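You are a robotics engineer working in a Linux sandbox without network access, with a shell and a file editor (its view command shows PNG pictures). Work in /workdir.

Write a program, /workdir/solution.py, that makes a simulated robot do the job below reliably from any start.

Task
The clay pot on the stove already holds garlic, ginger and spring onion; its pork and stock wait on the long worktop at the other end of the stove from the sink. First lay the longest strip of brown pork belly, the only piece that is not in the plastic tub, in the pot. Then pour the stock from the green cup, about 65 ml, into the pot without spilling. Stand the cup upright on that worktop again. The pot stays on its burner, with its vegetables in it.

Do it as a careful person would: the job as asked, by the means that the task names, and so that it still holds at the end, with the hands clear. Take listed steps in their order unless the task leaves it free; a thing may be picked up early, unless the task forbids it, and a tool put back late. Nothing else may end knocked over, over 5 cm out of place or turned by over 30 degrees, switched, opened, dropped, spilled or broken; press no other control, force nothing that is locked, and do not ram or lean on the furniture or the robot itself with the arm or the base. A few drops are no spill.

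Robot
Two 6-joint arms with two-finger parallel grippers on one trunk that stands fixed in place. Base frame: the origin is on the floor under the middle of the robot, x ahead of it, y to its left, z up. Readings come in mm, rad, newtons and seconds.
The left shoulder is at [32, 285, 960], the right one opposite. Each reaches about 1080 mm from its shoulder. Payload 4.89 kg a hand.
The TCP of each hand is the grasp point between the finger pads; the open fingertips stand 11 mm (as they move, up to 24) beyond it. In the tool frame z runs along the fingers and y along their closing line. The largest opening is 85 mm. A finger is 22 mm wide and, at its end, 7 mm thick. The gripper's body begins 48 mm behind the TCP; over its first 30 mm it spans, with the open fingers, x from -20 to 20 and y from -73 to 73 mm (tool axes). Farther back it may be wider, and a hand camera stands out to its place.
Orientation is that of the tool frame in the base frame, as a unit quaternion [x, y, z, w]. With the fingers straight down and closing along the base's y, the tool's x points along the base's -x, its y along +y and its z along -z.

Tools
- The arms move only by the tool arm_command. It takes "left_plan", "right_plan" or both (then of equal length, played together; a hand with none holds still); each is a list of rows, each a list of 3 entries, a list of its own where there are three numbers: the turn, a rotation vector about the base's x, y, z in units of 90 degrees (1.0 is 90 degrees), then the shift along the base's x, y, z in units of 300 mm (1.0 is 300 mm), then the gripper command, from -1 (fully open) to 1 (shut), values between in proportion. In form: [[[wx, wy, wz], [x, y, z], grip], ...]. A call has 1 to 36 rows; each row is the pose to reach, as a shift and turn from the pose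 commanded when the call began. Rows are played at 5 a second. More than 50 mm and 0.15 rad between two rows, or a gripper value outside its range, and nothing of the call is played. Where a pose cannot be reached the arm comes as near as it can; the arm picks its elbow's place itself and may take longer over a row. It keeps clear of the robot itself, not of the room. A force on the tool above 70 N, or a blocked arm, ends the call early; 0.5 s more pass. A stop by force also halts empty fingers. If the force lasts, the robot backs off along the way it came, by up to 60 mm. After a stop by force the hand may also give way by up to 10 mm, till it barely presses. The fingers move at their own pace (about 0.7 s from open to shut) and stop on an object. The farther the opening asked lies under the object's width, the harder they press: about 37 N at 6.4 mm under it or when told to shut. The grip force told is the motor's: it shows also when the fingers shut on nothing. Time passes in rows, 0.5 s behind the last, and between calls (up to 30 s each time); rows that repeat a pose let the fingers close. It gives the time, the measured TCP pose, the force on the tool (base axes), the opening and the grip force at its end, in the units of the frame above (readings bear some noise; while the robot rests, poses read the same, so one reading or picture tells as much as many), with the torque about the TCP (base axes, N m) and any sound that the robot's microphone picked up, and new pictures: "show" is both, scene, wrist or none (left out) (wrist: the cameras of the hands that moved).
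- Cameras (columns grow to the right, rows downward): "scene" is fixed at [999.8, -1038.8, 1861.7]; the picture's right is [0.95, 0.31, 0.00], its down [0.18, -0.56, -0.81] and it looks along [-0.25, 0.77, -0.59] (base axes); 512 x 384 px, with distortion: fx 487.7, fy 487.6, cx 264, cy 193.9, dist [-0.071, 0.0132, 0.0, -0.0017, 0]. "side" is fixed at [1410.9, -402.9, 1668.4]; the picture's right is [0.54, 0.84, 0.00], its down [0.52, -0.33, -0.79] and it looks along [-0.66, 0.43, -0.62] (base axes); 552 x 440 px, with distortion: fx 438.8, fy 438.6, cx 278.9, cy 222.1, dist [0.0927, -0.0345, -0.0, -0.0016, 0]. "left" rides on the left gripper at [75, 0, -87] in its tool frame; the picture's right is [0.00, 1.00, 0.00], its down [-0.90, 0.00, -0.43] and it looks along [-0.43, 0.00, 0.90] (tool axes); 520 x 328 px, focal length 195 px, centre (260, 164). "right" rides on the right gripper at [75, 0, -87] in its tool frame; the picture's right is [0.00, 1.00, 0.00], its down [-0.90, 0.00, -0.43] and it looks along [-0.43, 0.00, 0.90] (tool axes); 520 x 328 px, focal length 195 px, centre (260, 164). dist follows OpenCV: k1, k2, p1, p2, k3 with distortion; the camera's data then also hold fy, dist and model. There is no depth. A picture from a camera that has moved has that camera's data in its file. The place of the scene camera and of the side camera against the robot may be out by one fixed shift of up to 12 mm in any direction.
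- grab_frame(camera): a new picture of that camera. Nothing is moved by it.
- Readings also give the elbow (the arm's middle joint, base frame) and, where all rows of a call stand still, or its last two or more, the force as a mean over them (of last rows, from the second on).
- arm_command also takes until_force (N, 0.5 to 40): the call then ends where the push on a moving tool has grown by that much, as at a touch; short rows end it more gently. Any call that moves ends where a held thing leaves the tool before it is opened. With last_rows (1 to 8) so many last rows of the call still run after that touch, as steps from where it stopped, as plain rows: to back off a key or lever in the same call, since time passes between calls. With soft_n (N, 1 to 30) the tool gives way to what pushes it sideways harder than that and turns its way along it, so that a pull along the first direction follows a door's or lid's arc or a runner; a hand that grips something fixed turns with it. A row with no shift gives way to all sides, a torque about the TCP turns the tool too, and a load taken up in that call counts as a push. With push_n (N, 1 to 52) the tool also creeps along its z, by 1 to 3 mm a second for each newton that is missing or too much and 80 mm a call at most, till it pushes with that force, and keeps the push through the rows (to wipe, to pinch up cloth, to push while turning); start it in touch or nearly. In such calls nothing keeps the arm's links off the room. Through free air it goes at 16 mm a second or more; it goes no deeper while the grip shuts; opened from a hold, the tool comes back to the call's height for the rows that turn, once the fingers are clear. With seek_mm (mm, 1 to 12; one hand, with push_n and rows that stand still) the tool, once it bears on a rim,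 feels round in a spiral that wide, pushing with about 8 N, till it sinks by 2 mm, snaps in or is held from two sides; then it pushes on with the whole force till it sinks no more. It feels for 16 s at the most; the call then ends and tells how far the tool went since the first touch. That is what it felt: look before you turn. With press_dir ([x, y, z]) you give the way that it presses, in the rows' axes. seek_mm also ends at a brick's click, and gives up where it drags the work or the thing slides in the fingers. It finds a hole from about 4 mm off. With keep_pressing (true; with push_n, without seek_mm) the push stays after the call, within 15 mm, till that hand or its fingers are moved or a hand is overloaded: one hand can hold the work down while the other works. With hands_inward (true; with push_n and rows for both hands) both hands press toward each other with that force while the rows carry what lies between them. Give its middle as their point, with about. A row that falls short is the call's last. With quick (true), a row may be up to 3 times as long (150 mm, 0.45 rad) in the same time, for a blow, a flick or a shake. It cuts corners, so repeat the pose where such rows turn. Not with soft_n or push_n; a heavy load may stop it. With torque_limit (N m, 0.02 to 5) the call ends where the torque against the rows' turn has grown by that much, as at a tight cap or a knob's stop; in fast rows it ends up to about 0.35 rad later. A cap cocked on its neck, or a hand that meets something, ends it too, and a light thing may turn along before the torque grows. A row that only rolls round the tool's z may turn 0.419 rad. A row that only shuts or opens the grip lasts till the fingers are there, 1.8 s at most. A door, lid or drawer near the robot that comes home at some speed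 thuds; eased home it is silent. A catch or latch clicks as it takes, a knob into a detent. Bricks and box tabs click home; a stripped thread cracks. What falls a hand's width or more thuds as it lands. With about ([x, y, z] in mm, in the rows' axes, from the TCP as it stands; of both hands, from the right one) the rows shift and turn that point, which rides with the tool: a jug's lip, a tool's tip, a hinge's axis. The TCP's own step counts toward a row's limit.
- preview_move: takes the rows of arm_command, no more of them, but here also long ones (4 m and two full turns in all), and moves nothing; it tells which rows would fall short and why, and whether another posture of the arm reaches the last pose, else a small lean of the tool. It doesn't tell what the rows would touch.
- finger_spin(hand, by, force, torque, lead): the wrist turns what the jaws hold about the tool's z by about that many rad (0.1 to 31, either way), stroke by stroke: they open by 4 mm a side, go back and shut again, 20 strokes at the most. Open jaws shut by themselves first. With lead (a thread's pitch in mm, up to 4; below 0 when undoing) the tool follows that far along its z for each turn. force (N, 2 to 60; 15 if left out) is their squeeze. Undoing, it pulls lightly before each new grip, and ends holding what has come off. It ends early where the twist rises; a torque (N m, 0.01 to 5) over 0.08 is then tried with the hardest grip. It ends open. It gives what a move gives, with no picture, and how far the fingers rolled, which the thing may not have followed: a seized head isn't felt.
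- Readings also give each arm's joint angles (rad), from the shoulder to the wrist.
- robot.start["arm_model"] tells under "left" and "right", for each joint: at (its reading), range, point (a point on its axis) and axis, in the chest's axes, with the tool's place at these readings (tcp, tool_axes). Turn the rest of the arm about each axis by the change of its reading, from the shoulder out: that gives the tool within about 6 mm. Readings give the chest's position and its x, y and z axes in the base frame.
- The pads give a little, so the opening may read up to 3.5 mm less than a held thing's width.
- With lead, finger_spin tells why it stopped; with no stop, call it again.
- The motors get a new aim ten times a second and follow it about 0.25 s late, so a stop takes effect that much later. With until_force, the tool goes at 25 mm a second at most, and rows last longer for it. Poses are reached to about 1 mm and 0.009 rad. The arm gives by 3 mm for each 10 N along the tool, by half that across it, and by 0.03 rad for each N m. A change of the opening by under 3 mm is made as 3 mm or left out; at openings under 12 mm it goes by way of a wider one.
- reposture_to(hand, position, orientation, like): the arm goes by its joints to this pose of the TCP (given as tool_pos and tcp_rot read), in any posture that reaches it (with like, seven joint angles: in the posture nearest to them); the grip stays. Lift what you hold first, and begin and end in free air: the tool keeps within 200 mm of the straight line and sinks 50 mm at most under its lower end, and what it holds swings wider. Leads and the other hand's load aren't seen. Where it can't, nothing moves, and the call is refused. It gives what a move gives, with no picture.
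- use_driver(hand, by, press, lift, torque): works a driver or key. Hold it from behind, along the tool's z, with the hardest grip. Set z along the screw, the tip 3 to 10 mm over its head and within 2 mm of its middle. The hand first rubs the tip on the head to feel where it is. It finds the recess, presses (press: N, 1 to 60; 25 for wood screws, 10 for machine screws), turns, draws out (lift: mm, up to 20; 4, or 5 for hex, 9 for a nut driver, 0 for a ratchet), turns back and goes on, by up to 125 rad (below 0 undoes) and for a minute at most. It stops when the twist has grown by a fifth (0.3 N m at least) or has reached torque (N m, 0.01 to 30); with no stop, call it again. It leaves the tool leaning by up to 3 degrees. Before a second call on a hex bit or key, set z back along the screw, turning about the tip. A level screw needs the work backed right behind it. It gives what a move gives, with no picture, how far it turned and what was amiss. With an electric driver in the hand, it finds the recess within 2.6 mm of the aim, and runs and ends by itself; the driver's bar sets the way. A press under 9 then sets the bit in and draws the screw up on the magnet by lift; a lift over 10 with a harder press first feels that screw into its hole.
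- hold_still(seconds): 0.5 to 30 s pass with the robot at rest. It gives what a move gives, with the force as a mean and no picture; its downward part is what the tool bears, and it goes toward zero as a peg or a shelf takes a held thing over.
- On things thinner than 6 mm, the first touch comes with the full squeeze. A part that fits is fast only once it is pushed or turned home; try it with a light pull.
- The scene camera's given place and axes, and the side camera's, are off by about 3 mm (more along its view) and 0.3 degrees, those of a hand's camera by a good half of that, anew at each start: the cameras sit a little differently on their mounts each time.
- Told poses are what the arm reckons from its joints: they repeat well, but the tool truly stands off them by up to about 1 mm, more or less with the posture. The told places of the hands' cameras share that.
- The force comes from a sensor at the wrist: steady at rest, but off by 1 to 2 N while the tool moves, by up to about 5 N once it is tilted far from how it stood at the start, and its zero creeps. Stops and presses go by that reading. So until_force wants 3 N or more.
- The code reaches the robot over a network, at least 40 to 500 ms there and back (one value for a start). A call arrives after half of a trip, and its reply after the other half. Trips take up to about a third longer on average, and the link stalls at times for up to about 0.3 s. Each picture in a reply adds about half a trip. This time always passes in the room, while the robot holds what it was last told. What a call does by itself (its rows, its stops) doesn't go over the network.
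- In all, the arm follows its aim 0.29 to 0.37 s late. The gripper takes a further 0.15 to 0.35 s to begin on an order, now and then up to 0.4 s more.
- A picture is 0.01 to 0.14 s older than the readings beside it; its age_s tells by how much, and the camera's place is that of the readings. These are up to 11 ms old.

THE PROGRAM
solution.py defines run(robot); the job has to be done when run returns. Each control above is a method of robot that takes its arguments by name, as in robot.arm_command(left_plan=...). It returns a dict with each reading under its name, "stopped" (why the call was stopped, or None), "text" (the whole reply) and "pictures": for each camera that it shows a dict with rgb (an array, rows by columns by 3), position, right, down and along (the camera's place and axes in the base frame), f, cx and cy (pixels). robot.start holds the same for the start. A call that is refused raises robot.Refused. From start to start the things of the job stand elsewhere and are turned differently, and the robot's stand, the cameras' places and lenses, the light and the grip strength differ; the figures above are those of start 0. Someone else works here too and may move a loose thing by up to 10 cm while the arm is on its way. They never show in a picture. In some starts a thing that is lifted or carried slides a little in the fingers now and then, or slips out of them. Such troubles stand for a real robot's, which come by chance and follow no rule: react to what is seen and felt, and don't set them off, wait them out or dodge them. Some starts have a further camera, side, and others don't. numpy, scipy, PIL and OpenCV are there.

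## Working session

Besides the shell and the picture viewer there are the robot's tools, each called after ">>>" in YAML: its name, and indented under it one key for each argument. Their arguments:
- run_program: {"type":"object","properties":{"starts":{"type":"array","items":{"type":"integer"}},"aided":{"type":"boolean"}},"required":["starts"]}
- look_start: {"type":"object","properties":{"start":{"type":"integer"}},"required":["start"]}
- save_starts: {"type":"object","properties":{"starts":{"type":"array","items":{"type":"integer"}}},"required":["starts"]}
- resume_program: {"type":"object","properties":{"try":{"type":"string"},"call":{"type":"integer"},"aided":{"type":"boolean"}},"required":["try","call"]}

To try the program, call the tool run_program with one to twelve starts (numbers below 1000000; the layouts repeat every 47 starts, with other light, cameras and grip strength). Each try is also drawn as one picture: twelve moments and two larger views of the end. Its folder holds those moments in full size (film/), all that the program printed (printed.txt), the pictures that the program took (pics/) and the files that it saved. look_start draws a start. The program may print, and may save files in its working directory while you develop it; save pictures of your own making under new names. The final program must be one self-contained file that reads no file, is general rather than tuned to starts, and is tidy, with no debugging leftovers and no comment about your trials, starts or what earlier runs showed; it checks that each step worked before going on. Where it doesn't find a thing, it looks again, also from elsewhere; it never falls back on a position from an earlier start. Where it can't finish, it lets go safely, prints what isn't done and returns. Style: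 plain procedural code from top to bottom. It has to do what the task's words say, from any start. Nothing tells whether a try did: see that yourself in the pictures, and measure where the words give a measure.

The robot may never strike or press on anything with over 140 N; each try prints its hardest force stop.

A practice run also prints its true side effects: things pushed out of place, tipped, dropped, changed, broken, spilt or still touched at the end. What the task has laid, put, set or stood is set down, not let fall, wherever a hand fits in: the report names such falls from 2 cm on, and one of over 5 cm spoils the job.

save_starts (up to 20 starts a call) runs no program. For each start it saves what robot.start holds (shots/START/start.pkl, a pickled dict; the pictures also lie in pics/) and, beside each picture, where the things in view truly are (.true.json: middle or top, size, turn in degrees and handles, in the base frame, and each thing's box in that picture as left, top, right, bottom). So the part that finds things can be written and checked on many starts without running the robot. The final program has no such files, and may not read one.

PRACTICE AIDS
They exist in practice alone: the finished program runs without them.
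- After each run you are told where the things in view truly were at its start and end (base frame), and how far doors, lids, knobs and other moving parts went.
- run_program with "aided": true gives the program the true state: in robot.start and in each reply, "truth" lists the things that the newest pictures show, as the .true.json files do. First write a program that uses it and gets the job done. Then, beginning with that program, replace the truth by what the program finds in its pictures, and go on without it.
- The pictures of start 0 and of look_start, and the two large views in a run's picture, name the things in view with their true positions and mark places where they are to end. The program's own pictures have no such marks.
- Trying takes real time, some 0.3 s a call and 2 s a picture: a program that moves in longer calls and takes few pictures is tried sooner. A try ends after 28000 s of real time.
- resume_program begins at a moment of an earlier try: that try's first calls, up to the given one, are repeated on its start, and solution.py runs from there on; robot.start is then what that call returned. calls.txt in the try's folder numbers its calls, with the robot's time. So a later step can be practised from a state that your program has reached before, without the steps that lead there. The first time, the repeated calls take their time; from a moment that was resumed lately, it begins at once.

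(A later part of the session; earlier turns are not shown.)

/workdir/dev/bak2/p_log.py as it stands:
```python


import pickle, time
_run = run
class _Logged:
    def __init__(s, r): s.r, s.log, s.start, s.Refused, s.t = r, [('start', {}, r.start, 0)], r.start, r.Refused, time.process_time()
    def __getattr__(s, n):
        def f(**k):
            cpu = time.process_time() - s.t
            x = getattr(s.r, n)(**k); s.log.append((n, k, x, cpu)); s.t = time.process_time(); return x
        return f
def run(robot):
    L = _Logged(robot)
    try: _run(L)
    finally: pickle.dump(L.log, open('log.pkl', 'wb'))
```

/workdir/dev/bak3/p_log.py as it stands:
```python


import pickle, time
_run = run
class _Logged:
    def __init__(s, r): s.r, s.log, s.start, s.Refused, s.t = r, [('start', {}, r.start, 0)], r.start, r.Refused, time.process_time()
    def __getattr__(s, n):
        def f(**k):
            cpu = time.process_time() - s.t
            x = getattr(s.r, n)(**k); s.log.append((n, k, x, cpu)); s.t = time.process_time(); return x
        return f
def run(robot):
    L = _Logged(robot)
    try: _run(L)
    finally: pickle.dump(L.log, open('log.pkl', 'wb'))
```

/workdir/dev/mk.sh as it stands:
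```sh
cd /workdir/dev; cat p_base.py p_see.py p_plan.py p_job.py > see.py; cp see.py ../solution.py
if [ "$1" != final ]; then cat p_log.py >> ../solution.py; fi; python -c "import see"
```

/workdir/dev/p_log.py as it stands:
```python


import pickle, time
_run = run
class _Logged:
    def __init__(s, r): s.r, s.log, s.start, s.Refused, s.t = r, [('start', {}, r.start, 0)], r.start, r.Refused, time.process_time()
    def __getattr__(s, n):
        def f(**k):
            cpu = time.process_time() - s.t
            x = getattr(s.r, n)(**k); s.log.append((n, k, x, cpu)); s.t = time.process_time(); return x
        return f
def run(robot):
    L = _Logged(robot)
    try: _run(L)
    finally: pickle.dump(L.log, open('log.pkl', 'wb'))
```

>>> run_program:
  starts: [16,39]
  aided: true

```text
start 16: the program ran to its end; ended at 112 s after 50 calls; force stops 0; side effects: none; picture: runs/031_start16/film.png
truly, at the start (base frame, mm): long pork belly strip middle [732.0, -234.0, 934.0], turned -109.0 degrees; clay pot middle [778.0, 283.0, 993.0], turned -135.0 degrees; green cup middle [1008.0, -171.0, 935.0], turned 127.0 degrees; worktop top [651.0, -665.0, 910.0], turned -135.0 degrees; pork belly cube middle [439.0, -442.0, 935.0], turned -130.0 degrees; oven dial middle [474.0, 322.0, 866.0], turned to 0.0 degrees (shut 0.0, open 270.0); narrow pork belly strip middle [493.0, -451.0, 935.0], turned -43.0 degrees; rear left burner knob middle [378.0, 419.0, 866.0], turned to 0.0 degrees (shut 0.0, open 270.0); rear right burner knob middle [571.0, 225.0, 866.0], turned to 0.0 degrees (shut 0.0, open 270.0); ginger slice middle [706.0, 336.0, 963.0], turned -146.0 degrees; garlic clove middle [707.0, 291.0, 954.0], turned 156.0 degrees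; spring onion piece middle [719.0, 323.0, 959.0], turned 50.0 degrees; ginger slice middle [721.0, 269.0, 952.0], turned -135.0 degrees
truly, at the end (base frame, mm): long pork belly strip middle [775.0, 279.0, 980.0], turned -32.0 degrees; clay pot middle [778.0, 283.0, 993.0], turned -135.0 degrees; green cup middle [821.0, -108.0, 935.0], turned 143.0 degrees; small white bowl middle [923.0, -241.0, 931.0], turned -135.0 degrees; sugar jar middle [865.0, -322.0, 937.0], turned -135.0 degrees; sugar spoon middle [874.0, -341.0, 951.0], turned -70.0 degrees; sauce dish middle [801.0, -359.0, 923.0], turned -135.0 degrees; peeled chestnut middle [923.0, -19.0, 952.0], turned 127.0 degrees; peeled chestnut middle [954.0, -39.0, 962.0], turned 118.0 degrees; peeled chestnut middle [948.0, -32.0, 944.0], turned -71.0 degrees; peeled chestnut middle [919.0, 5.0, 963.0], turned 111.0 degrees; peeled chestnut middle [949.0, -17.0, 966.0], turned -140.0 degrees; peeled chestnut middle [941.0, 17.0, 973.0], turned 46.0 degrees; peeled chestnut middle [954.0, -5.0, 948.0], turned 79.0 degrees; empty glass jar middle [915.0, -380.0, 939.0], turned -135.0 degrees; peeled chestnut middle [980.0, -30.0, 944.0], turned -155.0 degrees
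truly, parts that move: oven dial turns from 0 (shut) to 270 (open) degrees: 0 at the start, 0 to 0 on the way, 0 at the end; rear left burner knob turns from 0 (shut) to 270 (open) degrees: 0 at the start, 0 to 0 on the way, 0 at the end; rear right burner knob turns from 0 (shut) to 270 (open) degrees: 0 at the start, 0 to 0 on the way, 0 at the end; front left burner knob turns from 0 (shut) to 270 (open) degrees: 0 at the start, 0 to 0 on the way, 0 at the end
Setback: forced drop
Done.

start 39: the program ran to its end; ended at 121 s after 50 calls; force stops 0; side effects: none; picture: runs/031_start39/film.png
truly, at the start (base frame, mm): long pork belly strip middle [658.0, -337.0, 934.0], turned 37.0 degrees; clay pot middle [742.0, 248.0, 993.0], turned -135.0 degrees; green cup middle [973.0, -207.0, 935.0], turned 127.0 degrees; worktop top [615.0, -700.0, 910.0], turned -135.0 degrees; ginger slice middle [670.0, 301.0, 963.0], turned -146.0 degrees; oven dial middle [439.0, 286.0, 866.0], turned to 0.0 degrees (shut 0.0, open 270.0); spring onion piece middle [684.0, 288.0, 959.0], turned 50.0 degrees; ginger slice middle [685.0, 234.0, 952.0], turned -135.0 degrees; rear right burner knob middle [536.0, 190.0, 866.0], turned to 0.0 degrees (shut 0.0, open 270.0); spring onion piece middle [698.0, 287.0, 953.0], turned -86.0 degrees; spring onion piece middle [700.0, 216.0, 955.0], turned -62.0 degrees; spring onion piece middle [706.0, 236.0, 956.0], turned 106.0 degrees; spring onion piece middle [700.0, 201.0, 954.0], turned -68.0 degrees; rear left burner knob middle [342.0, 383.0, 866.0], turned to 0.0 degrees (shut 0.0, open 270.0); spring onion piece middle [709.0, 274.0, 952.0], turned 100.0 degrees; spring onion piece middle [717.0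, 281.0, 952.0], turned 97.0 degrees
truly, at the end (base frame, mm): long pork belly strip middle [738.0, 248.0, 980.0], turned 145.0 degrees; clay pot middle [742.0, 248.0, 993.0], turned -135.0 degrees; green cup middle [801.0, -142.0, 935.0], turned 141.0 degrees; worktop top [615.0, -700.0, 910.0], turned -135.0 degrees; small white bowl middle [887.0, -276.0, 931.0], turned -135.0 degrees; sugar spoon middle [839.0, -376.0, 951.0], turned -70.0 degrees; sugar jar middle [830.0, -357.0, 937.0], turned -135.0 degrees; sauce dish middle [766.0, -394.0, 923.0], turned -135.0 degrees; peeled chestnut middle [918.0, -74.0, 962.0], turned 118.0 degrees; peeled chestnut middle [888.0, -55.0, 952.0], turned 127.0 degrees; peeled chestnut middle [912.0, -67.0, 944.0], turned -71.0 degrees; peeled chestnut middle [913.0, -52.0, 966.0], turned -140.0 degrees; peeled chestnut middle [884.0, -30.0, 963.0], turned 111.0 degrees; peeled chestnut middle [883.0, -36.0, 940.0], turned -118.0 degrees; peeled chestnut middle [906.0, -18.0, 973.0], turned 46.0 degrees; peeled chestnut middle [919.0, -40.0, 948.0], turned 79.0 degrees
truly, parts that move: oven dial turns from 0 (shut) to 270 (open) degrees: 0 at the start, 0 to 0 on the way, 0 at the end; rear right burner knob turns from 0 (shut) to 270 (open) degrees: 0 at the start, 0 to 0 on the way, 0 at the end; rear left burner knob turns from 0 (shut) to 270 (open) degrees: 0 at the start, 0 to 0 on the way, 0 at the end; front left burner knob turns from 0 (shut) to 270 (open) degrees: 0 at the start, 0 to 0 on the way, 0 at the end; cutlery drawer slides from 0 (shut) to 420 (open) mm: 0 at the start, 0 to 0 on the way, 0 at the end
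Setback: forced drop
Done.
```

```bash
cd /workdir/dev; sh mk.sh final; cd ..; wc -l solution.py; awk 'length>120{print FNR": "length}' solution.py; python - <<'E'
import ast,re,collections
src=open('/workdir/solution.py').read(); t=ast.parse(src)
defs=[n.name for n in t.body if isinstance(n,(ast.FunctionDef,ast.ClassDef))]
for n in t.body:
    if isinstance(n,ast.Assign):
        defs+= [x.id for x in ast.walk(n.targets[0]) if isinstance(x,ast.Name)]
    if isinstance(n,(ast.Import,ast.ImportFrom)): defs+=[a.asname or a.name for a in n.names]
loads=collections.Counter(x.id for x in ast.walk(t) if isinstance(x,ast.Name) and isinstance(x.ctx,ast.Load))
print('unused top-level:',[d for d in defs if not loads[d]])
for f in t.body:
    if isinstance(f,ast.FunctionDef):
        st={x.id for x in ast.walk(f) if isinstance(x,ast.Name) and isinstance(x.ctx,ast.Store)}|{a.arg for a in f.args.args}
        ld={x.id for x in ast.walk(f) if isinstance(x,ast.Name) and isinstance(x.ctx,ast.Load)}
        if st-ld-{'_'}: print(f.name,st-ld)
print(re.findall(r'open\(|pickle|truth|trial|\bstart \d|debug',src))
E
sed -n '/^def close_in/,/^def take/p;/^def pour_stock/,$p' solution.py; grep -n "#" solution.py
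```

```text
896 solution.py
unused top-level: ['run']
[]
def close_in(arm, thing, find, fit, grasps, opening):
    """Bring the open fingers round a thing, looking at it from afar, from near by and on arrival."""
    links, arm.opening = arm.links, opening
    thing = thing[0] - 25 * heading(bearing(thing[0] - links.base)), thing[1]  # a rough place may lie beyond reach
    for _ in range(4):
        travel(arm, backed_off(links, best_grasp(arm, grasps(thing)), FAR_LOOK))
        thing = find(look(arm), thing[0], 170)
        if thing is None:
            raise Setback("the thing is no longer where it was seen")
        grasp = best_grasp(arm, grasps(thing))
        travel(arm, backed_off(links, grasp, NEAR_LOOK))
        shift = small_shift(arm, thing, fit)
        if shift is not None:
            thing, grasp = (thing[0] + shift, thing[1]), (grasp[0] + shift, grasp[1])
            glide(arm, (backed_off(links, grasp, NEAR_LOOK - 15), SLOW))
            feel_toward(arm, grasp[0], 22, 5)
            arrived = np.linalg.norm(tool_pose(arm.reply)[0] - grasp[0]) < 5
            if arrived and small_shift(arm, thing, fit) is not None:
                return thing, grasp
        glide(arm, (backed_off(links, grasp, NEAR_LOOK), SLOW), (backed_off(links, grasp, FAR_LOOK), FAST))
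        arm.opening = 0.88 * opening  # the thing may now stand close to another
    raise Setback("the fingers did not get round the thing")


def take(arm, grasp, widths, outline):
def pour_stock(arm):
    links = arm.links
    pours = {side: plan_pour(links, arm.pot, side) for side in (1, -1)}
    sides = [side for side in pours if pours[side]]
    cup, view = search(arm, views_of_kitchen(arm), find_cup, "the green cup")
    spots = free_spots(view, links.base + 720 * heading(15), 400)
    cup, grasp = close_in(arm, cup, find_cup, fit_cup, lambda cup: cup_grasps(links, cup, sides), 26.0)
    side = roll_side(links, *grasp)
    rests, poses = cup_rests(arm, spots, side), pours[side]
    take(arm, grasp, (3.5, 11), cup_shape(cup[0]))
    if arm.tipped:  # a cup that got away after the pour only needs standing properly
        glide(arm, (hovering(links, grasp), SLOW), show="wrist")
        if cup_is_empty(arm, side):
            return
    arm.rests[:0] = rests
    first_width = arm.reply["right_grip_width"]
    for _ in range(2):
        glide(arm, *route(arm, poses[0]))
        if pot_has_moved(arm):
            raise Setback("the pot has been moved")
        if arm.reply["right_grip_width"] < first_width - 1.6:
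            raise Setback("the cup has slid too far in the fingers to pour with")
        arm.tipped = True
        tip_cup(arm, poses)
        if cup_is_empty(arm, side):
            return
    raise Setback("stock is still seen in the cup")


def stand_cup(arm):
    views = views_of_kitchen(arm)
    if arm.load is not None:
        release(arm, lower=35, show="wrist")
        views = itertools.chain([make_view(arm.reply, "right", arm.white)], views)
    search(arm, views, find_cup, "an upright green cup")


def let_go(arm):
    """After a setback: put down what is held and lift the hand clear. Returns whether that worked."""
    for _ in range(ATTEMPTS):
        try:
            arm.reply = arm.robot.hold_still(seconds=0.5)
            if not load_is_lost(arm):
                put_on_worktop(arm)
            rise(arm)
            return True
        except (Setback, arm.robot.Refused) as why:
            print("Could not get clear:", why)
    return False


def succeeds(arm, step):
    for _ in range(ATTEMPTS):
        try:
            step(arm)
            return True
        except (Setback, arm.robot.Refused) as why:
            print("Setback:", why)
            if not let_go(arm):
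                break
    return False


def run(robot):
    arm = begin(robot)
    steps = [("move the left hand aside", park_left_hand), ("lay the pork in the pot", lay_pork),
             ("pour the stock into the pot", pour_stock), ("stand the cup on the worktop", stand_cup)]
    while steps and succeeds(arm, steps[0][1]):
        steps.pop(0)
    print("Not done: " + "; ".join(name for name, _ in steps) if steps else "Done.")
14:# Measures of the kitchen and of the things in it; a profile lists radius and height.
24:# Loads travel at this height and this distance from the arm's base, in front of the tall things by the wall.
26:# Where the hand looks from: bearing and distance from the arm's base, and height.
43:# ---------------------------------------------------------------- geometry
105:# ---------------------------------------------------------------- seeing
350:# ---------------------------------------------------------------- planning
516:# ---------------------------------------------------------------- moving
615:# ---------------------------------------------------------------- looking and handling
663:    thing = thing[0] - 25 * heading(bearing(thing[0] - links.base)), thing[1]  # a rough place may lie beyond reach
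680:        arm.opening = 0.88 * opening  # the thing may now stand close to another
743:# ---------------------------------------------------------------- the job
837:    if arm.tipped:  # a cup that got away after the pour only needs standing properly
```

>>> run_program:
  starts: [1000,1001,1002,1003,1004,1005,1006,1007,1008,1009,1010,1011]

```text
start 1000: the program ran to its end; ended at 87 s after 35 calls; force stops 0; side effects: none; picture: runs/032_start1000/film.png
truly, at the start (base frame, mm): long pork belly strip middle [656.0, -289.0, 934.0], turned -135.0 degrees; clay pot middle [778.0, 283.0, 993.0], turned -135.0 degrees; green cup middle [796.0, -133.0, 935.0], turned -177.0 degrees; worktop top [651.0, -665.0, 910.0], turned -135.0 degrees; ginger slice middle [706.0, 337.0, 963.0], turned -146.0 degrees; spring onion piece middle [719.0, 323.0, 959.0], turned 50.0 degrees; garlic clove middle [707.0, 291.0, 954.0], turned 156.0 degrees; ginger slice middle [720.0, 269.0, 952.0], turned -135.0 degrees; spring onion piece middle [733.0, 322.0, 953.0], turned -86.0 degrees; spring onion piece middle [741.0, 271.0, 956.0], turned 106.0 degrees; spring onion piece middle [735.0, 252.0, 955.0], turned -62.0 degrees; spring onion piece middle [744.0, 309.0, 952.0], turned 100.0 degrees; spring onion piece middle [736.0, 237.0, 954.0], turned -68.0 degrees; spring onion piece middle [752.0, 316.0, 952.0], turned 97.0 degrees; spring onion piece middle [763.0, 303.0, 956.0], turned 91.0 degrees; oven dial middle [474.0, 322.0, 866.0], turned to 0.0 degrees (shut 0.0, open 270.0)
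truly, at the end (base frame, mm): long pork belly strip middle [779.0, 288.0, 980.0], turned -40.0 degrees; clay pot middle [778.0, 283.0, 993.0], turned -135.0 degrees; green cup middle [687.0, -218.0, 935.0], turned 175.0 degrees; sauce dish middle [801.0, -358.0, 923.0], turned -135.0 degrees; sugar spoon middle [875.0, -341.0, 951.0], turned -70.0 degrees; sugar jar middle [865.0, -322.0, 937.0], turned -135.0 degrees; narrow pork belly strip middle [493.0, -451.0, 935.0], turned -43.0 degrees; pork belly cube middle [439.0, -442.0, 935.0], turned -130.0 degrees; empty glass jar middle [915.0, -380.0, 939.0], turned -135.0 degrees; small white bowl middle [923.0, -241.0, 931.0], turned -135.0 degrees; thick pork belly piece middle [487.0, -524.0, 938.0], turned -135.0 degrees; clay pot lid middle [722.0, -595.0, 949.0], turned -135.0 degrees; plastic tub middle [439.0, -509.0, 938.0], turned -135.0 degrees; medium burner cap middle [443.0, 615.0, 918.0], turned -135.0 degrees; goji berry dish middle [895.0, -505.0, 928.0], turned -135.0 degrees; red pork belly strip middle [383.0, -499.0, 936.0], turned -134.0 degrees
truly, parts that move: oven dial turns from 0 (shut) to 270 (open) degrees: 0 at the start, 0 to 0 on the way, 0 at the end; front left burner knob turns from 0 (shut) to 270 (open) degrees: 0 at the start, 0 to 0 on the way, 0 at the end; rear left burner knob turns from 0 (shut) to 270 (open) degrees: 0 at the start, 0 to 0 on the way, 0 at the end; cutlery drawer slides from 0 (shut) to 420 (open) mm: 0 at the start, 0 to 0 on the way, 0 at the end
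Done.

start 1001: the program ran to its end; ended at 89 s after 36 calls; force stops 0; side effects: none; picture: runs/032_start1001/film.png
truly, at the start (base frame, mm): long pork belly strip middle [708.0, -200.0, 934.0], turned -177.0 degrees; clay pot middle [778.0, 212.0, 993.0], turned -135.0 degrees; green cup middle [1008.0, -242.0, 935.0], turned 127.0 degrees; worktop top [651.0, -735.0, 910.0], turned -135.0 degrees; pork belly cube middle [439.0, -512.0, 935.0], turned -130.0 degrees; narrow pork belly strip middle [493.0, -522.0, 935.0], turned -43.0 degrees
truly, at the end (base frame, mm): long pork belly strip middle [777.0, 210.0, 980.0], turned 135.0 degrees; clay pot middle [778.0, 212.0, 993.0], turned -135.0 degrees; green cup middle [812.0, -159.0, 935.0], turned 140.0 degrees; small white bowl middle [923.0, -312.0, 931.0], turned -135.0 degrees; sugar jar middle [865.0, -392.0, 937.0], turned -135.0 degrees; sugar spoon middle [874.0, -412.0, 951.0], turned -70.0 degrees; peeled chestnut middle [923.0, -90.0, 952.0], turned 127.0 degrees; peeled chestnut middle [954.0, -110.0, 962.0], turned 118.0 degrees; peeled chestnut middle [919.0, -66.0, 963.0], turned 111.0 degrees; peeled chestnut middle [948.0, -102.0, 944.0], turned -71.0 degrees; sauce dish middle [801.0, -429.0, 923.0], turned -135.0 degrees; peeled chestnut middle [949.0, -88.0, 966.0], turned -140.0 degrees; peeled chestnut middle [918.0, -72.0, 940.0], turned -118.0 degrees; peeled chestnut middle [941.0, -54.0, 973.0], turned 46.0 degrees; peeled chestnut middle [954.0, -76.0, 948.0], turned 79.0 degrees; peeled chestnut middle [910.0, -42.0, 944.0], turned 51.0 degrees
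truly, parts that move: front left burner knob turns from 0 (shut) to 270 (open) degrees: 0 at the start, 0 to 0 on the way, 0 at the end
Done.

start 1002: the program ran to its end; ended at 91 s after 35 calls; force stops 0; side effects: none; picture: runs/032_start1002/film.png
truly, at the start (base frame, mm): long pork belly strip middle [772.0, -113.0, 934.0], turned -122.0 degrees; clay pot middle [813.0, 247.0, 993.0], turned -135.0 degrees; green cup middle [1044.0, -207.0, 935.0], turned 127.0 degrees; worktop top [686.0, -700.0, 910.0], turned -135.0 degrees
truly, at the end (base frame, mm): long pork belly strip middle [811.0, 254.0, 980.0], turned -44.0 degrees; clay pot middle [813.0, 247.0, 993.0], turned -135.0 degrees; green cup middle [852.0, -114.0, 935.0], turned 136.0 degrees; worktop top [686.0, -700.0, 910.0], turned -135.0 degrees; small white bowl middle [958.0, -276.0, 931.0], turned -135.0 degrees; sugar jar middle [900.0, -357.0, 937.0], turned -135.0 degrees; sugar spoon middle [910.0, -376.0, 951.0], turned -70.0 degrees; peeled chestnut middle [958.0, -55.0, 952.0], turned 127.0 degrees; peeled chestnut middle [989.0, -75.0, 962.0], turned 118.0 degrees; peeled chestnut middle [955.0, -30.0, 963.0], turned 111.0 degrees; peeled chestnut middle [984.0, -52.0, 966.0], turned -140.0 degrees; peeled chestnut middle [983.0, -67.0, 944.0], turned -71.0 degrees; peeled chestnut middle [953.0, -36.0, 940.0], turned -118.0 degrees; sauce dish middle [836.0, -394.0, 923.0], turned -135.0 degrees; peeled chestnut middle [976.0, -18.0, 973.0], turned 46.0 degrees; peeled chestnut middle [990.0, -40.0, 948.0], turned 79.0 degrees
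truly, parts that move: front right burner knob turns from 0 (shut) to 270 (open) degrees: 180 at the start, 180 to 180 on the way, 180 at the end
Done.

start 1003: the program ran to its end; ended at 109 s after 50 calls; force stops 0; side effects: spilled 7 ml or g; something was spilt; picture: runs/032_start1003/film.png
truly, at the start (base frame, mm): long pork belly strip middle [732.0, -233.0, 934.0], turned -109.0 degrees; clay pot middle [778.0, 283.0, 993.0], turned -135.0 degrees; green cup middle [1008.0, -171.0, 935.0], turned 127.0 degrees; worktop top [651.0, -665.0, 910.0], turned -135.0 degrees; oven dial middle [474.0, 322.0, 866.0], turned to 0.0 degrees (shut 0.0, open 270.0)
truly, at the end (base frame, mm): long pork belly strip middle [771.0, 290.0, 979.0], turned -39.0 degrees; clay pot middle [778.0, 283.0, 993.0], turned -135.0 degrees; green cup middle [815.0, -73.0, 935.0], turned 129.0 degrees; worktop top [651.0, -665.0, 910.0], turned -135.0 degrees; small white bowl middle [923.0, -241.0, 931.0], turned -135.0 degrees; sugar jar middle [865.0, -322.0, 937.0], turned -135.0 degrees; sugar spoon middle [875.0, -341.0, 951.0], turned -70.0 degrees; peeled chestnut middle [923.0, -19.0, 952.0], turned 127.0 degrees; peeled chestnut middle [954.0, -39.0, 962.0], turned 118.0 degrees; peeled chestnut middle [919.0, 5.0, 963.0], turned 111.0 degrees; peeled chestnut middle [949.0, -17.0, 966.0], turned -140.0 degrees; peeled chestnut middle [948.0, -31.0, 944.0], turned -71.0 degrees; peeled chestnut middle [918.0, -1.0, 940.0], turned -118.0 degrees; sauce dish middle [801.0, -358.0, 923.0], turned -135.0 degrees; peeled chestnut middle [941.0, 17.0, 973.0], turned 46.0 degrees; peeled chestnut middle [954.0, -5.0, 948.0], turned 79.0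 degrees
truly, parts that move: oven dial turns from 0 (shut) to 270 (open) degrees: 0 at the start, 0 to 0 on the way, 0 at the end; front left burner knob turns from 0 (shut) to 270 (open) degrees: 0 at the start, 0 to 0 on the way, 0 at the end
Setback: the load slipped out of the fingers
Done.

start 1004: the program ran to its end; ended at 87 s after 36 calls; force stops 0; side effects: none; picture: runs/032_start1004/film.png
truly, at the start (base frame, mm): long pork belly strip middle [614.0, -237.0, 934.0], turned 169.0 degrees; clay pot middle [778.0, 283.0, 993.0], turned -135.0 degrees; green cup middle [1008.0, -171.0, 935.0], turned 127.0 degrees; worktop top [651.0, -665.0, 910.0], turned -135.0 degrees
truly, at the end (base frame, mm): long pork belly strip middle [776.0, 287.0, 980.0], turned 137.0 degrees; clay pot middle [778.0, 283.0, 993.0], turned -135.0 degrees; green cup middle [828.0, -79.0, 935.0], turned 130.0 degrees; worktop top [651.0, -665.0, 910.0], turned -135.0 degrees; small white bowl middle [923.0, -241.0, 931.0], turned -135.0 degrees; sugar spoon middle [875.0, -341.0, 951.0], turned -70.0 degrees; sugar jar middle [865.0, -322.0, 937.0], turned -135.0 degrees; peeled chestnut middle [923.0, -19.0, 952.0], turned 127.0 degrees; peeled chestnut middle [954.0, -39.0, 962.0], turned 118.0 degrees; peeled chestnut middle [919.0, 5.0, 963.0], turned 111.0 degrees; peeled chestnut middle [949.0, -17.0, 966.0], turned -140.0 degrees; peeled chestnut middle [948.0, -31.0, 944.0], turned -71.0 degrees; sauce dish middle [801.0, -358.0, 923.0], turned -135.0 degrees; peeled chestnut middle [918.0, -1.0, 940.0], turned -118.0 degrees; peeled chestnut middle [941.0, 17.0, 973.0], turned 46.0 degrees; peeled chestnut middle [954.0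, -5.0, 948.0], turned 79.0 degrees
truly, parts that move: cutlery drawer slides from 0 (shut) to 420 (open) mm: 0 at the start, 0 to 0 on the way, 0 at the end
Done.

start 1005: the program ran to its end; ended at 117 s after 50 calls; force stops 0; side effects: none; picture: runs/032_start1005/film.png
truly, at the start (base frame, mm): long pork belly strip middle [729.0, -91.0, 934.0], turned -143.0 degrees; clay pot middle [778.0, 283.0, 993.0], turned -135.0 degrees; green cup middle [1008.0, -171.0, 935.0], turned 127.0 degrees; worktop top [651.0, -665.0, 910.0], turned -135.0 degrees; ginger slice middle [706.0, 337.0, 963.0], turned -146.0 degrees; garlic clove middle [707.0, 291.0, 954.0], turned 156.0 degrees; spring onion piece middle [719.0, 323.0, 959.0], turned 50.0 degrees; ginger slice middle [720.0, 269.0, 952.0], turned -135.0 degrees; spring onion piece middle [735.0, 252.0, 955.0], turned -62.0 degrees; spring onion piece middle [736.0, 237.0, 954.0], turned -68.0 degrees; spring onion piece middle [741.0, 271.0, 956.0], turned 106.0 degrees; spring onion piece middle [733.0, 322.0, 953.0], turned -86.0 degrees; oven dial middle [474.0, 322.0, 866.0], turned to 0.0 degrees (shut 0.0, open 270.0); rear right burner knob middle [571.0, 225.0, 866.0], turned to 0.0 degrees (shut 0.0, open 270.0); spring onion piece middle [744.0, 309.0, 952.0], turned 100.0 degrees; spring onion piece middle [752.0, 316.0, 952.0], turned 97.0 degrees
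truly, at the end (base frame, mm): long pork belly strip middle [777.0, 283.0, 980.0], turned -40.0 degrees; clay pot middle [778.0, 283.0, 993.0], turned -135.0 degrees; green cup middle [814.0, -89.0, 935.0], turned 137.0 degrees; small white bowl middle [923.0, -241.0, 931.0], turned -135.0 degrees; sugar jar middle [865.0, -322.0, 937.0], turned -135.0 degrees; sugar spoon middle [875.0, -341.0, 951.0], turned -70.0 degrees; peeled chestnut middle [923.0, -19.0, 952.0], turned 127.0 degrees; peeled chestnut middle [954.0, -39.0, 962.0], turned 118.0 degrees; sauce dish middle [801.0, -358.0, 923.0], turned -135.0 degrees; peeled chestnut middle [919.0, 5.0, 963.0], turned 111.0 degrees; peeled chestnut middle [948.0, -31.0, 944.0], turned -71.0 degrees; peeled chestnut middle [949.0, -17.0, 966.0], turned -140.0 degrees; peeled chestnut middle [941.0, 17.0, 973.0], turned 46.0 degrees; peeled chestnut middle [954.0, -5.0, 948.0], turned 79.0 degrees; peeled chestnut middle [910.0, 29.0, 944.0], turned 51.0 degrees; peeled chestnut middle [980.0, -30.0, 944.0], turned -155.0 degrees
truly, parts that move: oven dial turns from 0 (shut) to 270 (open) degrees: 0 at the start, 0 to 0 on the way, 0 at the end; rear right burner knob turns from 0 (shut) to 270 (open) degrees: 0 at the start, 0 to 0 on the way, 0 at the end; front left burner knob turns from 0 (shut) to 270 (open) degrees: 0 at the start, 0 to 0 on the way, 0 at the end; rear left burner knob turns from 0 (shut) to 270 (open) degrees: 0 at the start, 0 to 0 on the way, 0 at the end; front right burner knob turns from 0 (shut) to 270 (open) degrees: 180 at the start, 180 to 180 on the way, 180 at the end
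Setback: the load slipped out of the fingers
Done.

start 1006: the program ran to its end; ended at 84 s after 35 calls; force stops 0; side effects: none; picture: runs/032_start1006/film.png
truly, at the start (base frame, mm): long pork belly strip middle [772.0, -100.0, 934.0], turned -93.0 degrees; clay pot middle [813.0, 318.0, 993.0], turned -135.0 degrees; green cup middle [1044.0, -136.0, 935.0], turned 127.0 degrees; worktop top [686.0, -629.0, 910.0], turned -135.0 degrees; oven dial middle [510.0, 357.0, 866.0], turned to 0.0 degrees (shut 0.0, open 270.0); garlic clove middle [743.0, 327.0, 954.0], turned 156.0 degrees; ginger slice middle [741.0, 372.0, 963.0], turned -146.0 degrees; ginger slice middle [756.0, 305.0, 952.0], turned -135.0 degrees; rear right burner knob middle [607.0, 260.0, 866.0], turned to 0.0 degrees (shut 0.0, open 270.0); spring onion piece middle [755.0, 359.0, 959.0], turned 50.0 degrees; spring onion piece middle [771.0, 272.0, 954.0], turned -68.0 degrees; spring onion piece middle [771.0, 287.0, 955.0], turned -62.0 degrees; spring onion piece middle [776.0, 306.0, 956.0], turned 106.0 degrees; spring onion piece middle [769.0, 357.0, 953.0], turned -86.0 degrees; spring onion piece middle [780.0, 345.0, 952.0], turned 100.0 degrees; spring onion piece middle [788.0, 352.0, 952.0], turned 97.0 degrees
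truly, at the end (base frame, mm): long pork belly strip middle [792.0, 301.0, 980.0], turned -33.0 degrees; clay pot middle [813.0, 317.0, 993.0], turned -135.0 degrees; green cup middle [848.0, -53.0, 935.0], turned 141.0 degrees; worktop top [686.0, -629.0, 910.0], turned -135.0 degrees; small white bowl middle [958.0, -206.0, 931.0], turned -135.0 degrees; sugar jar middle [900.0, -286.0, 937.0], turned -135.0 degrees; sugar spoon middle [910.0, -306.0, 951.0], turned -70.0 degrees; peeled chestnut middle [958.0, 16.0, 952.0], turned 127.0 degrees; peeled chestnut middle [989.0, -4.0, 962.0], turned 118.0 degrees; peeled chestnut middle [955.0, 41.0, 963.0], turned 111.0 degrees; sauce dish middle [836.0, -323.0, 923.0], turned -135.0 degrees; peeled chestnut middle [983.0, 4.0, 944.0], turned -71.0 degrees; peeled chestnut middle [984.0, 19.0, 966.0], turned -140.0 degrees; peeled chestnut middle [953.0, 35.0, 940.0], turned -118.0 degrees; peeled chestnut middle [976.0, 52.0, 973.0], turned 46.0 degrees; peeled chestnut middle [990.0, 31.0, 948.0], turned 79.0 degrees
truly, parts that move: oven dial turns from 0 (shut) to 270 (open) degrees: 0 at the start, 0 to 0 on the way, 0 at the end; rear right burner knob turns from 0 (shut) to 270 (open) degrees: 0 at the start, 0 to 0 on the way, 0 at the end; front left burner knob turns from 0 (shut) to 270 (open) degrees: 0 at the start, 0 to 0 on the way, 0 at the end; rear left burner knob turns from 0 (shut) to 270 (open) degrees: 0 at the start, 0 to 0 on the way, 0 at the end
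Done.

start 1007: the program ran to its end; ended at 89 s after 36 calls; force stops 0; side effects: none; picture: runs/032_start1007/film.png
truly, at the start (base frame, mm): long pork belly strip middle [607.0, -269.0, 934.0], turned 159.0 degrees; clay pot middle [742.0, 248.0, 993.0], turned -135.0 degrees; green cup middle [843.0, -134.0, 935.0], turned 136.0 degrees; worktop top [615.0, -700.0, 910.0], turned -135.0 degrees; garlic clove middle [672.0, 256.0, 954.0], turned 156.0 degrees; ginger slice middle [670.0, 301.0, 963.0], turned -146.0 degrees; ginger slice middle [685.0, 234.0, 952.0], turned -135.0 degrees; spring onion piece middle [684.0, 288.0, 959.0], turned 50.0 degrees; rear right burner knob middle [536.0, 190.0, 866.0], turned to 0.0 degrees (shut 0.0, open 270.0); spring onion piece middle [700.0, 201.0, 954.0], turned -68.0 degrees; spring onion piece middle [700.0, 216.0, 955.0], turned -62.0 degrees; oven dial middle [439.0, 286.0, 866.0], turned to 0.0 degrees (shut 0.0, open 270.0); spring onion piece middle [706.0, 236.0, 956.0], turned 106.0 degrees; spring onion piece middle [698.0, 287.0, 953.0], turned -86.0 degrees; spring onion piece middle [709.0, 274.0, 952.0], turned 100.0 degrees; spring onion piece middle [717.0, 281.0, 952.0], turned 97.0 degrees
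truly, at the end (base frame, mm): long pork belly strip middle [740.0, 247.0, 980.0], turned 139.0 degrees; clay pot middle [742.0, 248.0, 993.0], turned -135.0 degrees; green cup middle [708.0, -189.0, 935.0], turned 141.0 degrees; sauce dish middle [766.0, -394.0, 923.0], turned -135.0 degrees; sugar jar middle [830.0, -357.0, 937.0], turned -135.0 degrees; sugar spoon middle [839.0, -376.0, 951.0], turned -70.0 degrees; small white bowl middle [887.0, -276.0, 931.0], turned -135.0 degrees; empty glass jar middle [880.0, -416.0, 939.0], turned -135.0 degrees; peeled chestnut middle [888.0, -55.0, 952.0], turned 127.0 degrees; peeled chestnut middle [918.0, -74.0, 962.0], turned 118.0 degrees; peeled chestnut middle [884.0, -30.0, 963.0], turned 111.0 degrees; star anise middle [971.0, -343.0, 921.0], turned -135.0 degrees; peeled chestnut middle [913.0, -52.0, 966.0], turned -140.0 degrees; star anise middle [971.0, -366.0, 923.0], turned -116.0 degrees; star anise middle [980.0, -350.0, 930.0], turned -102.0 degrees; medium burner cap middle [407.0, 580.0, 918.0], turned -135.0 degrees
truly, parts that move: rear right burner knob turns from 0 (shut) to 270 (open) degrees: 0 at the start, 0 to 0 on the way, 0 at the end; oven dial turns from 0 (shut) to 270 (open) degrees: 0 at the start, 0 to 0 on the way, 0 at the end; front left burner knob turns from 0 (shut) to 270 (open) degrees: 0 at the start, 0 to 0 on the way, 0 at the end; rear left burner knob turns from 0 (shut) to 270 (open) degrees: 0 at the start, 0 to 0 on the way, 0 at the end; cutlery drawer slides from 0 (shut) to 420 (open) mm: 0 at the start, 0 to 0 on the way, 0 at the end
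Done.

start 1008: the program ran to its end; ended at 84 s after 35 calls; force stops 0; side effects: none; picture: runs/032_start1008/film.png
truly, at the start (base frame, mm): long pork belly strip middle [678.0, -279.0, 934.0], turned -103.0 degrees; clay pot middle [813.0, 248.0, 993.0], turned -135.0 degrees; green cup middle [1044.0, -207.0, 935.0], turned 127.0 degrees; worktop top [686.0, -700.0, 910.0], turned -135.0 degrees; oven dial middle [510.0, 286.0, 866.0], turned to 0.0 degrees (shut 0.0, open 270.0)
truly, at the end (base frame, mm): long pork belly strip middle [789.0, 244.0, 986.0], turned -37.0 degrees; clay pot middle [813.0, 248.0, 993.0], turned -135.0 degrees; green cup middle [843.0, -124.0, 935.0], turned 145.0 degrees; small white bowl middle [958.0, -276.0, 931.0], turned -135.0 degrees; sugar jar middle [900.0, -357.0, 937.0], turned -135.0 degrees; sugar spoon middle [910.0, -376.0, 951.0], turned -70.0 degrees; peeled chestnut middle [958.0, -55.0, 952.0], turned 127.0 degrees; peeled chestnut middle [989.0, -74.0, 962.0], turned 118.0 degrees; sauce dish middle [836.0, -394.0, 923.0], turned -135.0 degrees; peeled chestnut middle [955.0, -30.0, 963.0], turned 111.0 degrees; peeled chestnut middle [983.0, -67.0, 944.0], turned -71.0 degrees; peeled chestnut middle [984.0, -52.0, 966.0], turned -140.0 degrees; peeled chestnut middle [976.0, -18.0, 973.0], turned 46.0 degrees; peeled chestnut middle [990.0, -40.0, 948.0], turned 79.0 degrees; peeled chestnut middle [946.0, -7.0, 944.0], turned 51.0 degrees; peeled chestnut middle [1002.0, -29.0, 973.0], turned 126.0 degrees
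truly, parts that move: oven dial turns from 0 (shut) to 270 (open) degrees: 0 at the start, 0 to 0 on the way, 0 at the end; front left burner knob turns from 0 (shut) to 270 (open) degrees: 0 at the start, 0 to 0 on the way, 0 at the end; rear left burner knob turns from 0 (shut) to 270 (open) degrees: 0 at the start, 0 to 0 on the way, 0 at the end; cutlery drawer slides from 0 (shut) to 420 (open) mm: 0 at the start, 0 to 0 on the way, 0 at the end
Done.

start 1009: the program ran to its end; ended at 91 s after 41 calls; force stops 0; side effects: none; picture: runs/032_start1009/film.png
truly, at the start (base frame, mm): long pork belly strip middle [614.0, -244.0, 934.0], turned 156.0 degrees; clay pot middle [778.0, 283.0, 993.0], turned -135.0 degrees; green cup middle [1008.0, -171.0, 935.0], turned 127.0 degrees; worktop top [651.0, -665.0, 910.0], turned -135.0 degrees; ginger slice middle [706.0, 337.0, 963.0], turned -146.0 degrees; garlic clove middle [707.0, 291.0, 954.0], turned 156.0 degrees; oven dial middle [474.0, 322.0, 866.0], turned to 0.0 degrees (shut 0.0, open 270.0); spring onion piece middle [719.0, 323.0, 959.0], turned 50.0 degrees; ginger slice middle [720.0, 269.0, 952.0], turned -135.0 degrees; spring onion piece middle [733.0, 322.0, 953.0], turned -86.0 degrees; spring onion piece middle [741.0, 271.0, 956.0], turned 106.0 degrees; spring onion piece middle [735.0, 252.0, 955.0], turned -62.0 degrees; rear right burner knob middle [571.0, 225.0, 866.0], turned to 0.0 degrees (shut 0.0, open 270.0); spring onion piece middle [736.0, 237.0, 954.0], turned -68.0 degrees; spring onion piece middle [744.0, 309.0, 952.0], turned 100.0 degrees; rear left burner knob middle [377.0, 419.0, 866.0], turned to 0.0 degrees (shut 0.0, open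 270.0)
truly, at the end (base frame, mm): long pork belly strip middle [767.0, 284.0, 981.0], turned 143.0 degrees; clay pot middle [778.0, 283.0, 993.0], turned -135.0 degrees; green cup middle [808.0, -88.0, 935.0], turned 141.0 degrees; small white bowl middle [923.0, -241.0, 931.0], turned -135.0 degrees; sugar jar middle [865.0, -322.0, 937.0], turned -135.0 degrees; sugar spoon middle [875.0, -341.0, 951.0], turned -70.0 degrees; peeled chestnut middle [923.0, -19.0, 952.0], turned 127.0 degrees; peeled chestnut middle [954.0, -39.0, 962.0], turned 118.0 degrees; sauce dish middle [801.0, -358.0, 923.0], turned -135.0 degrees; peeled chestnut middle [919.0, 5.0, 963.0], turned 111.0 degrees; peeled chestnut middle [948.0, -31.0, 944.0], turned -71.0 degrees; peeled chestnut middle [949.0, -17.0, 966.0], turned -140.0 degrees; peeled chestnut middle [918.0, -1.0, 940.0], turned -118.0 degrees; peeled chestnut middle [941.0, 17.0, 973.0], turned 46.0 degrees; peeled chestnut middle [954.0, -5.0, 948.0], turned 79.0 degrees; peeled chestnut middle [910.0, 29.0, 944.0], turned 51.0 degrees
truly, parts that move: oven dial turns from 0 (shut) to 270 (open) degrees: 0 at the start, 0 to 0 on the way, 0 at the end; rear right burner knob turns from 0 (shut) to 270 (open) degrees: 0 at the start, 0 to 0 on the way, 0 at the end; rear left burner knob turns from 0 (shut) to 270 (open) degrees: 0 at the start, 0 to 0 on the way, 0 at the end; front left burner knob turns from 0 (shut) to 270 (open) degrees: 0 at the start, 0 to 0 on the way, 0 at the end; cutlery drawer slides from 0 (shut) to 420 (open) mm: 0 at the start, 0 to 0 on the way, 0 at the end
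Done.

start 1010: the program ran to its end; ended at 88 s after 35 calls; force stops 0; side effects: none; picture: runs/032_start1010/film.png
truly, at the start (base frame, mm): long pork belly strip middle [778.0, -100.0, 934.0], turned 74.0 degrees; clay pot middle [778.0, 283.0, 993.0], turned -135.0 degrees; green cup middle [1008.0, -171.0, 935.0], turned 127.0 degrees; worktop top [651.0, -665.0, 910.0], turned -135.0 degrees; oven dial middle [474.0, 322.0, 866.0], turned to 0.0 degrees (shut 0.0, open 270.0); rear right burner knob middle [571.0, 225.0, 866.0], turned to 0.0 degrees (shut 0.0, open 270.0); garlic clove middle [707.0, 291.0, 954.0], turned 156.0 degrees; ginger slice middle [706.0, 336.0, 963.0], turned -146.0 degrees; ginger slice middle [721.0, 269.0, 952.0], turned -135.0 degrees; spring onion piece middle [719.0, 323.0, 959.0], turned 50.0 degrees
truly, at the end (base frame, mm): long pork belly strip middle [772.0, 284.0, 981.0], turned 139.0 degrees; clay pot middle [778.0, 283.0, 993.0], turned -135.0 degrees; green cup middle [819.0, -82.0, 935.0], turned 129.0 degrees; worktop top [651.0, -665.0, 910.0], turned -135.0 degrees; small white bowl middle [923.0, -241.0, 931.0], turned -135.0 degrees; sugar jar middle [865.0, -322.0, 937.0], turned -135.0 degrees; sugar spoon middle [874.0, -341.0, 951.0], turned -70.0 degrees; peeled chestnut middle [923.0, -19.0, 952.0], turned 127.0 degrees; peeled chestnut middle [954.0, -39.0, 962.0], turned 118.0 degrees; peeled chestnut middle [919.0, 5.0, 963.0], turned 111.0 degrees; peeled chestnut middle [948.0, -32.0, 944.0], turned -71.0 degrees; peeled chestnut middle [949.0, -17.0, 966.0], turned -140.0 degrees; sauce dish middle [801.0, -359.0, 923.0], turned -135.0 degrees; peeled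 chestnut middle [918.0, -1.0, 940.0], turned -118.0 degrees; peeled chestnut middle [941.0, 17.0, 973.0], turned 46.0 degrees; peeled chestnut middle [954.0, -5.0, 948.0], turned 79.0 degrees
truly, parts that move: oven dial turns from 0 (shut) to 270 (open) degrees: 0 at the start, 0 to 0 on the way, 0 at the end; rear right burner knob turns from 0 (shut) to 270 (open) degrees: 0 at the start, 0 to 0 on the way, 0 at the end; front left burner knob turns from 0 (shut) to 270 (open) degrees: 0 at the start, 0 to 0 on the way, 0 at the end; rear left burner knob turns from 0 (shut) to 270 (open) degrees: 0 at the start, 0 to 0 on the way, 0 at the end
Done.

start 1011: the program ran to its end; ended at 91 s after 40 calls; force stops 0; side effects: none; picture: runs/032_start1011/film.png
truly, at the start (base frame, mm): long pork belly strip middle [742.0, -112.0, 934.0], turned -105.0 degrees; clay pot middle [778.0, 283.0, 993.0], turned -135.0 degrees; green cup middle [1008.0, -171.0, 935.0], turned 127.0 degrees; worktop top [651.0, -665.0, 910.0], turned -135.0 degrees
truly, at the end (base frame, mm): long pork belly strip middle [775.0, 287.0, 980.0], turned -38.0 degrees; clay pot middle [778.0, 283.0, 993.0], turned -135.0 degrees; green cup middle [807.0, -89.0, 935.0], turned 142.0 degrees; worktop top [651.0, -665.0, 910.0], turned -135.0 degrees; small white bowl middle [923.0, -241.0, 931.0], turned -135.0 degrees; sugar jar middle [865.0, -322.0, 937.0], turned -135.0 degrees; sugar spoon middle [875.0, -341.0, 951.0], turned -70.0 degrees; peeled chestnut middle [923.0, -19.0, 952.0], turned 127.0 degrees; peeled chestnut middle [954.0, -39.0, 962.0], turned 118.0 degrees; sauce dish middle [801.0, -358.0, 923.0], turned -135.0 degrees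; peeled chestnut middle [919.0, 5.0, 963.0], turned 111.0 degrees; peeled chestnut middle [948.0, -31.0, 944.0], turned -71.0 degrees; peeled chestnut middle [949.0, -17.0, 966.0], turned -140.0 degrees; peeled chestnut middle [941.0, 17.0, 973.0], turned 46.0 degrees; peeled chestnut middle [954.0, -5.0, 948.0], turned 79.0 degrees; peeled chestnut middle [910.0, 29.0, 944.0], turned 51.0 degrees
truly, parts that move: front left burner knob turns from 0 (shut) to 270 (open) degrees: 0 at the start, 0 to 0 on the way, 0 at the end
Done.
```

```bash
cd /workdir; ls runs | tail -30; cat runs/032_start1003/calls.txt; cat runs/032_start1003/printed.txt
```

```text
028_start230
029_start235
029_start240
029_start243
029_start246
029_start250
029_start256
029_start272
029_start281
029_start293
029_start303
029_start319
029_start350
030_start208
030_start243
030_start281
031_start16
031_start39
032_start1000
032_start1001
032_start1002
032_start1003
032_start1004
032_start1005
032_start1006
032_start1007
032_start1008
032_start1009
032_start1010
032_start1011
1 4.7 s arm_command
2 8.4 s reposture_to
3 9.9 s arm_command
4 10.0 s grab_frame
5 14.0 s arm_command
6 14.1 s grab_frame
7 17.6 s arm_command
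8 17.7 s grab_frame
9 20.0 s arm_command
10 20.1 s grab_frame
11 21.9 s arm_command
12 25.2 s arm_command
13 25.2 s grab_frame
14 27.7 s arm_command
15 29.7 s arm_command
16 30.7 s hold_still
17 33.0 s arm_command
18 36.5 s arm_command
19 36.6 s grab_frame
20 40.6 s arm_command
21 40.6 s grab_frame
22 44.2 s arm_command
23 44.3 s grab_frame
24 46.6 s arm_command
25 46.7 s grab_frame
26 48.5 s arm_command
27 51.8 s arm_command
28 51.8 s grab_frame
29 54.3 s arm_command
30 61.0 s arm_command
31 61.0 s grab_frame
32 63.6 s arm_command
33 68.6 s arm_command
34 71.0 s arm_command
35 75.1 s arm_command
36 75.2 s grab_frame
37 79.3 s arm_command
38 79.4 s grab_frame
39 83.1 s arm_command
40 83.2 s grab_frame
41 85.4 s arm_command
42 85.5 s grab_frame
43 87.3 s arm_command
44 90.6 s arm_command
45 90.6 s grab_frame
46 92.2 s arm_command
47 98.5 s arm_command
48 98.6 s grab_frame
49 105.8 s arm_command
50 109.0 s arm_command
Setback: the load slipped out of the fingers
Done.
```

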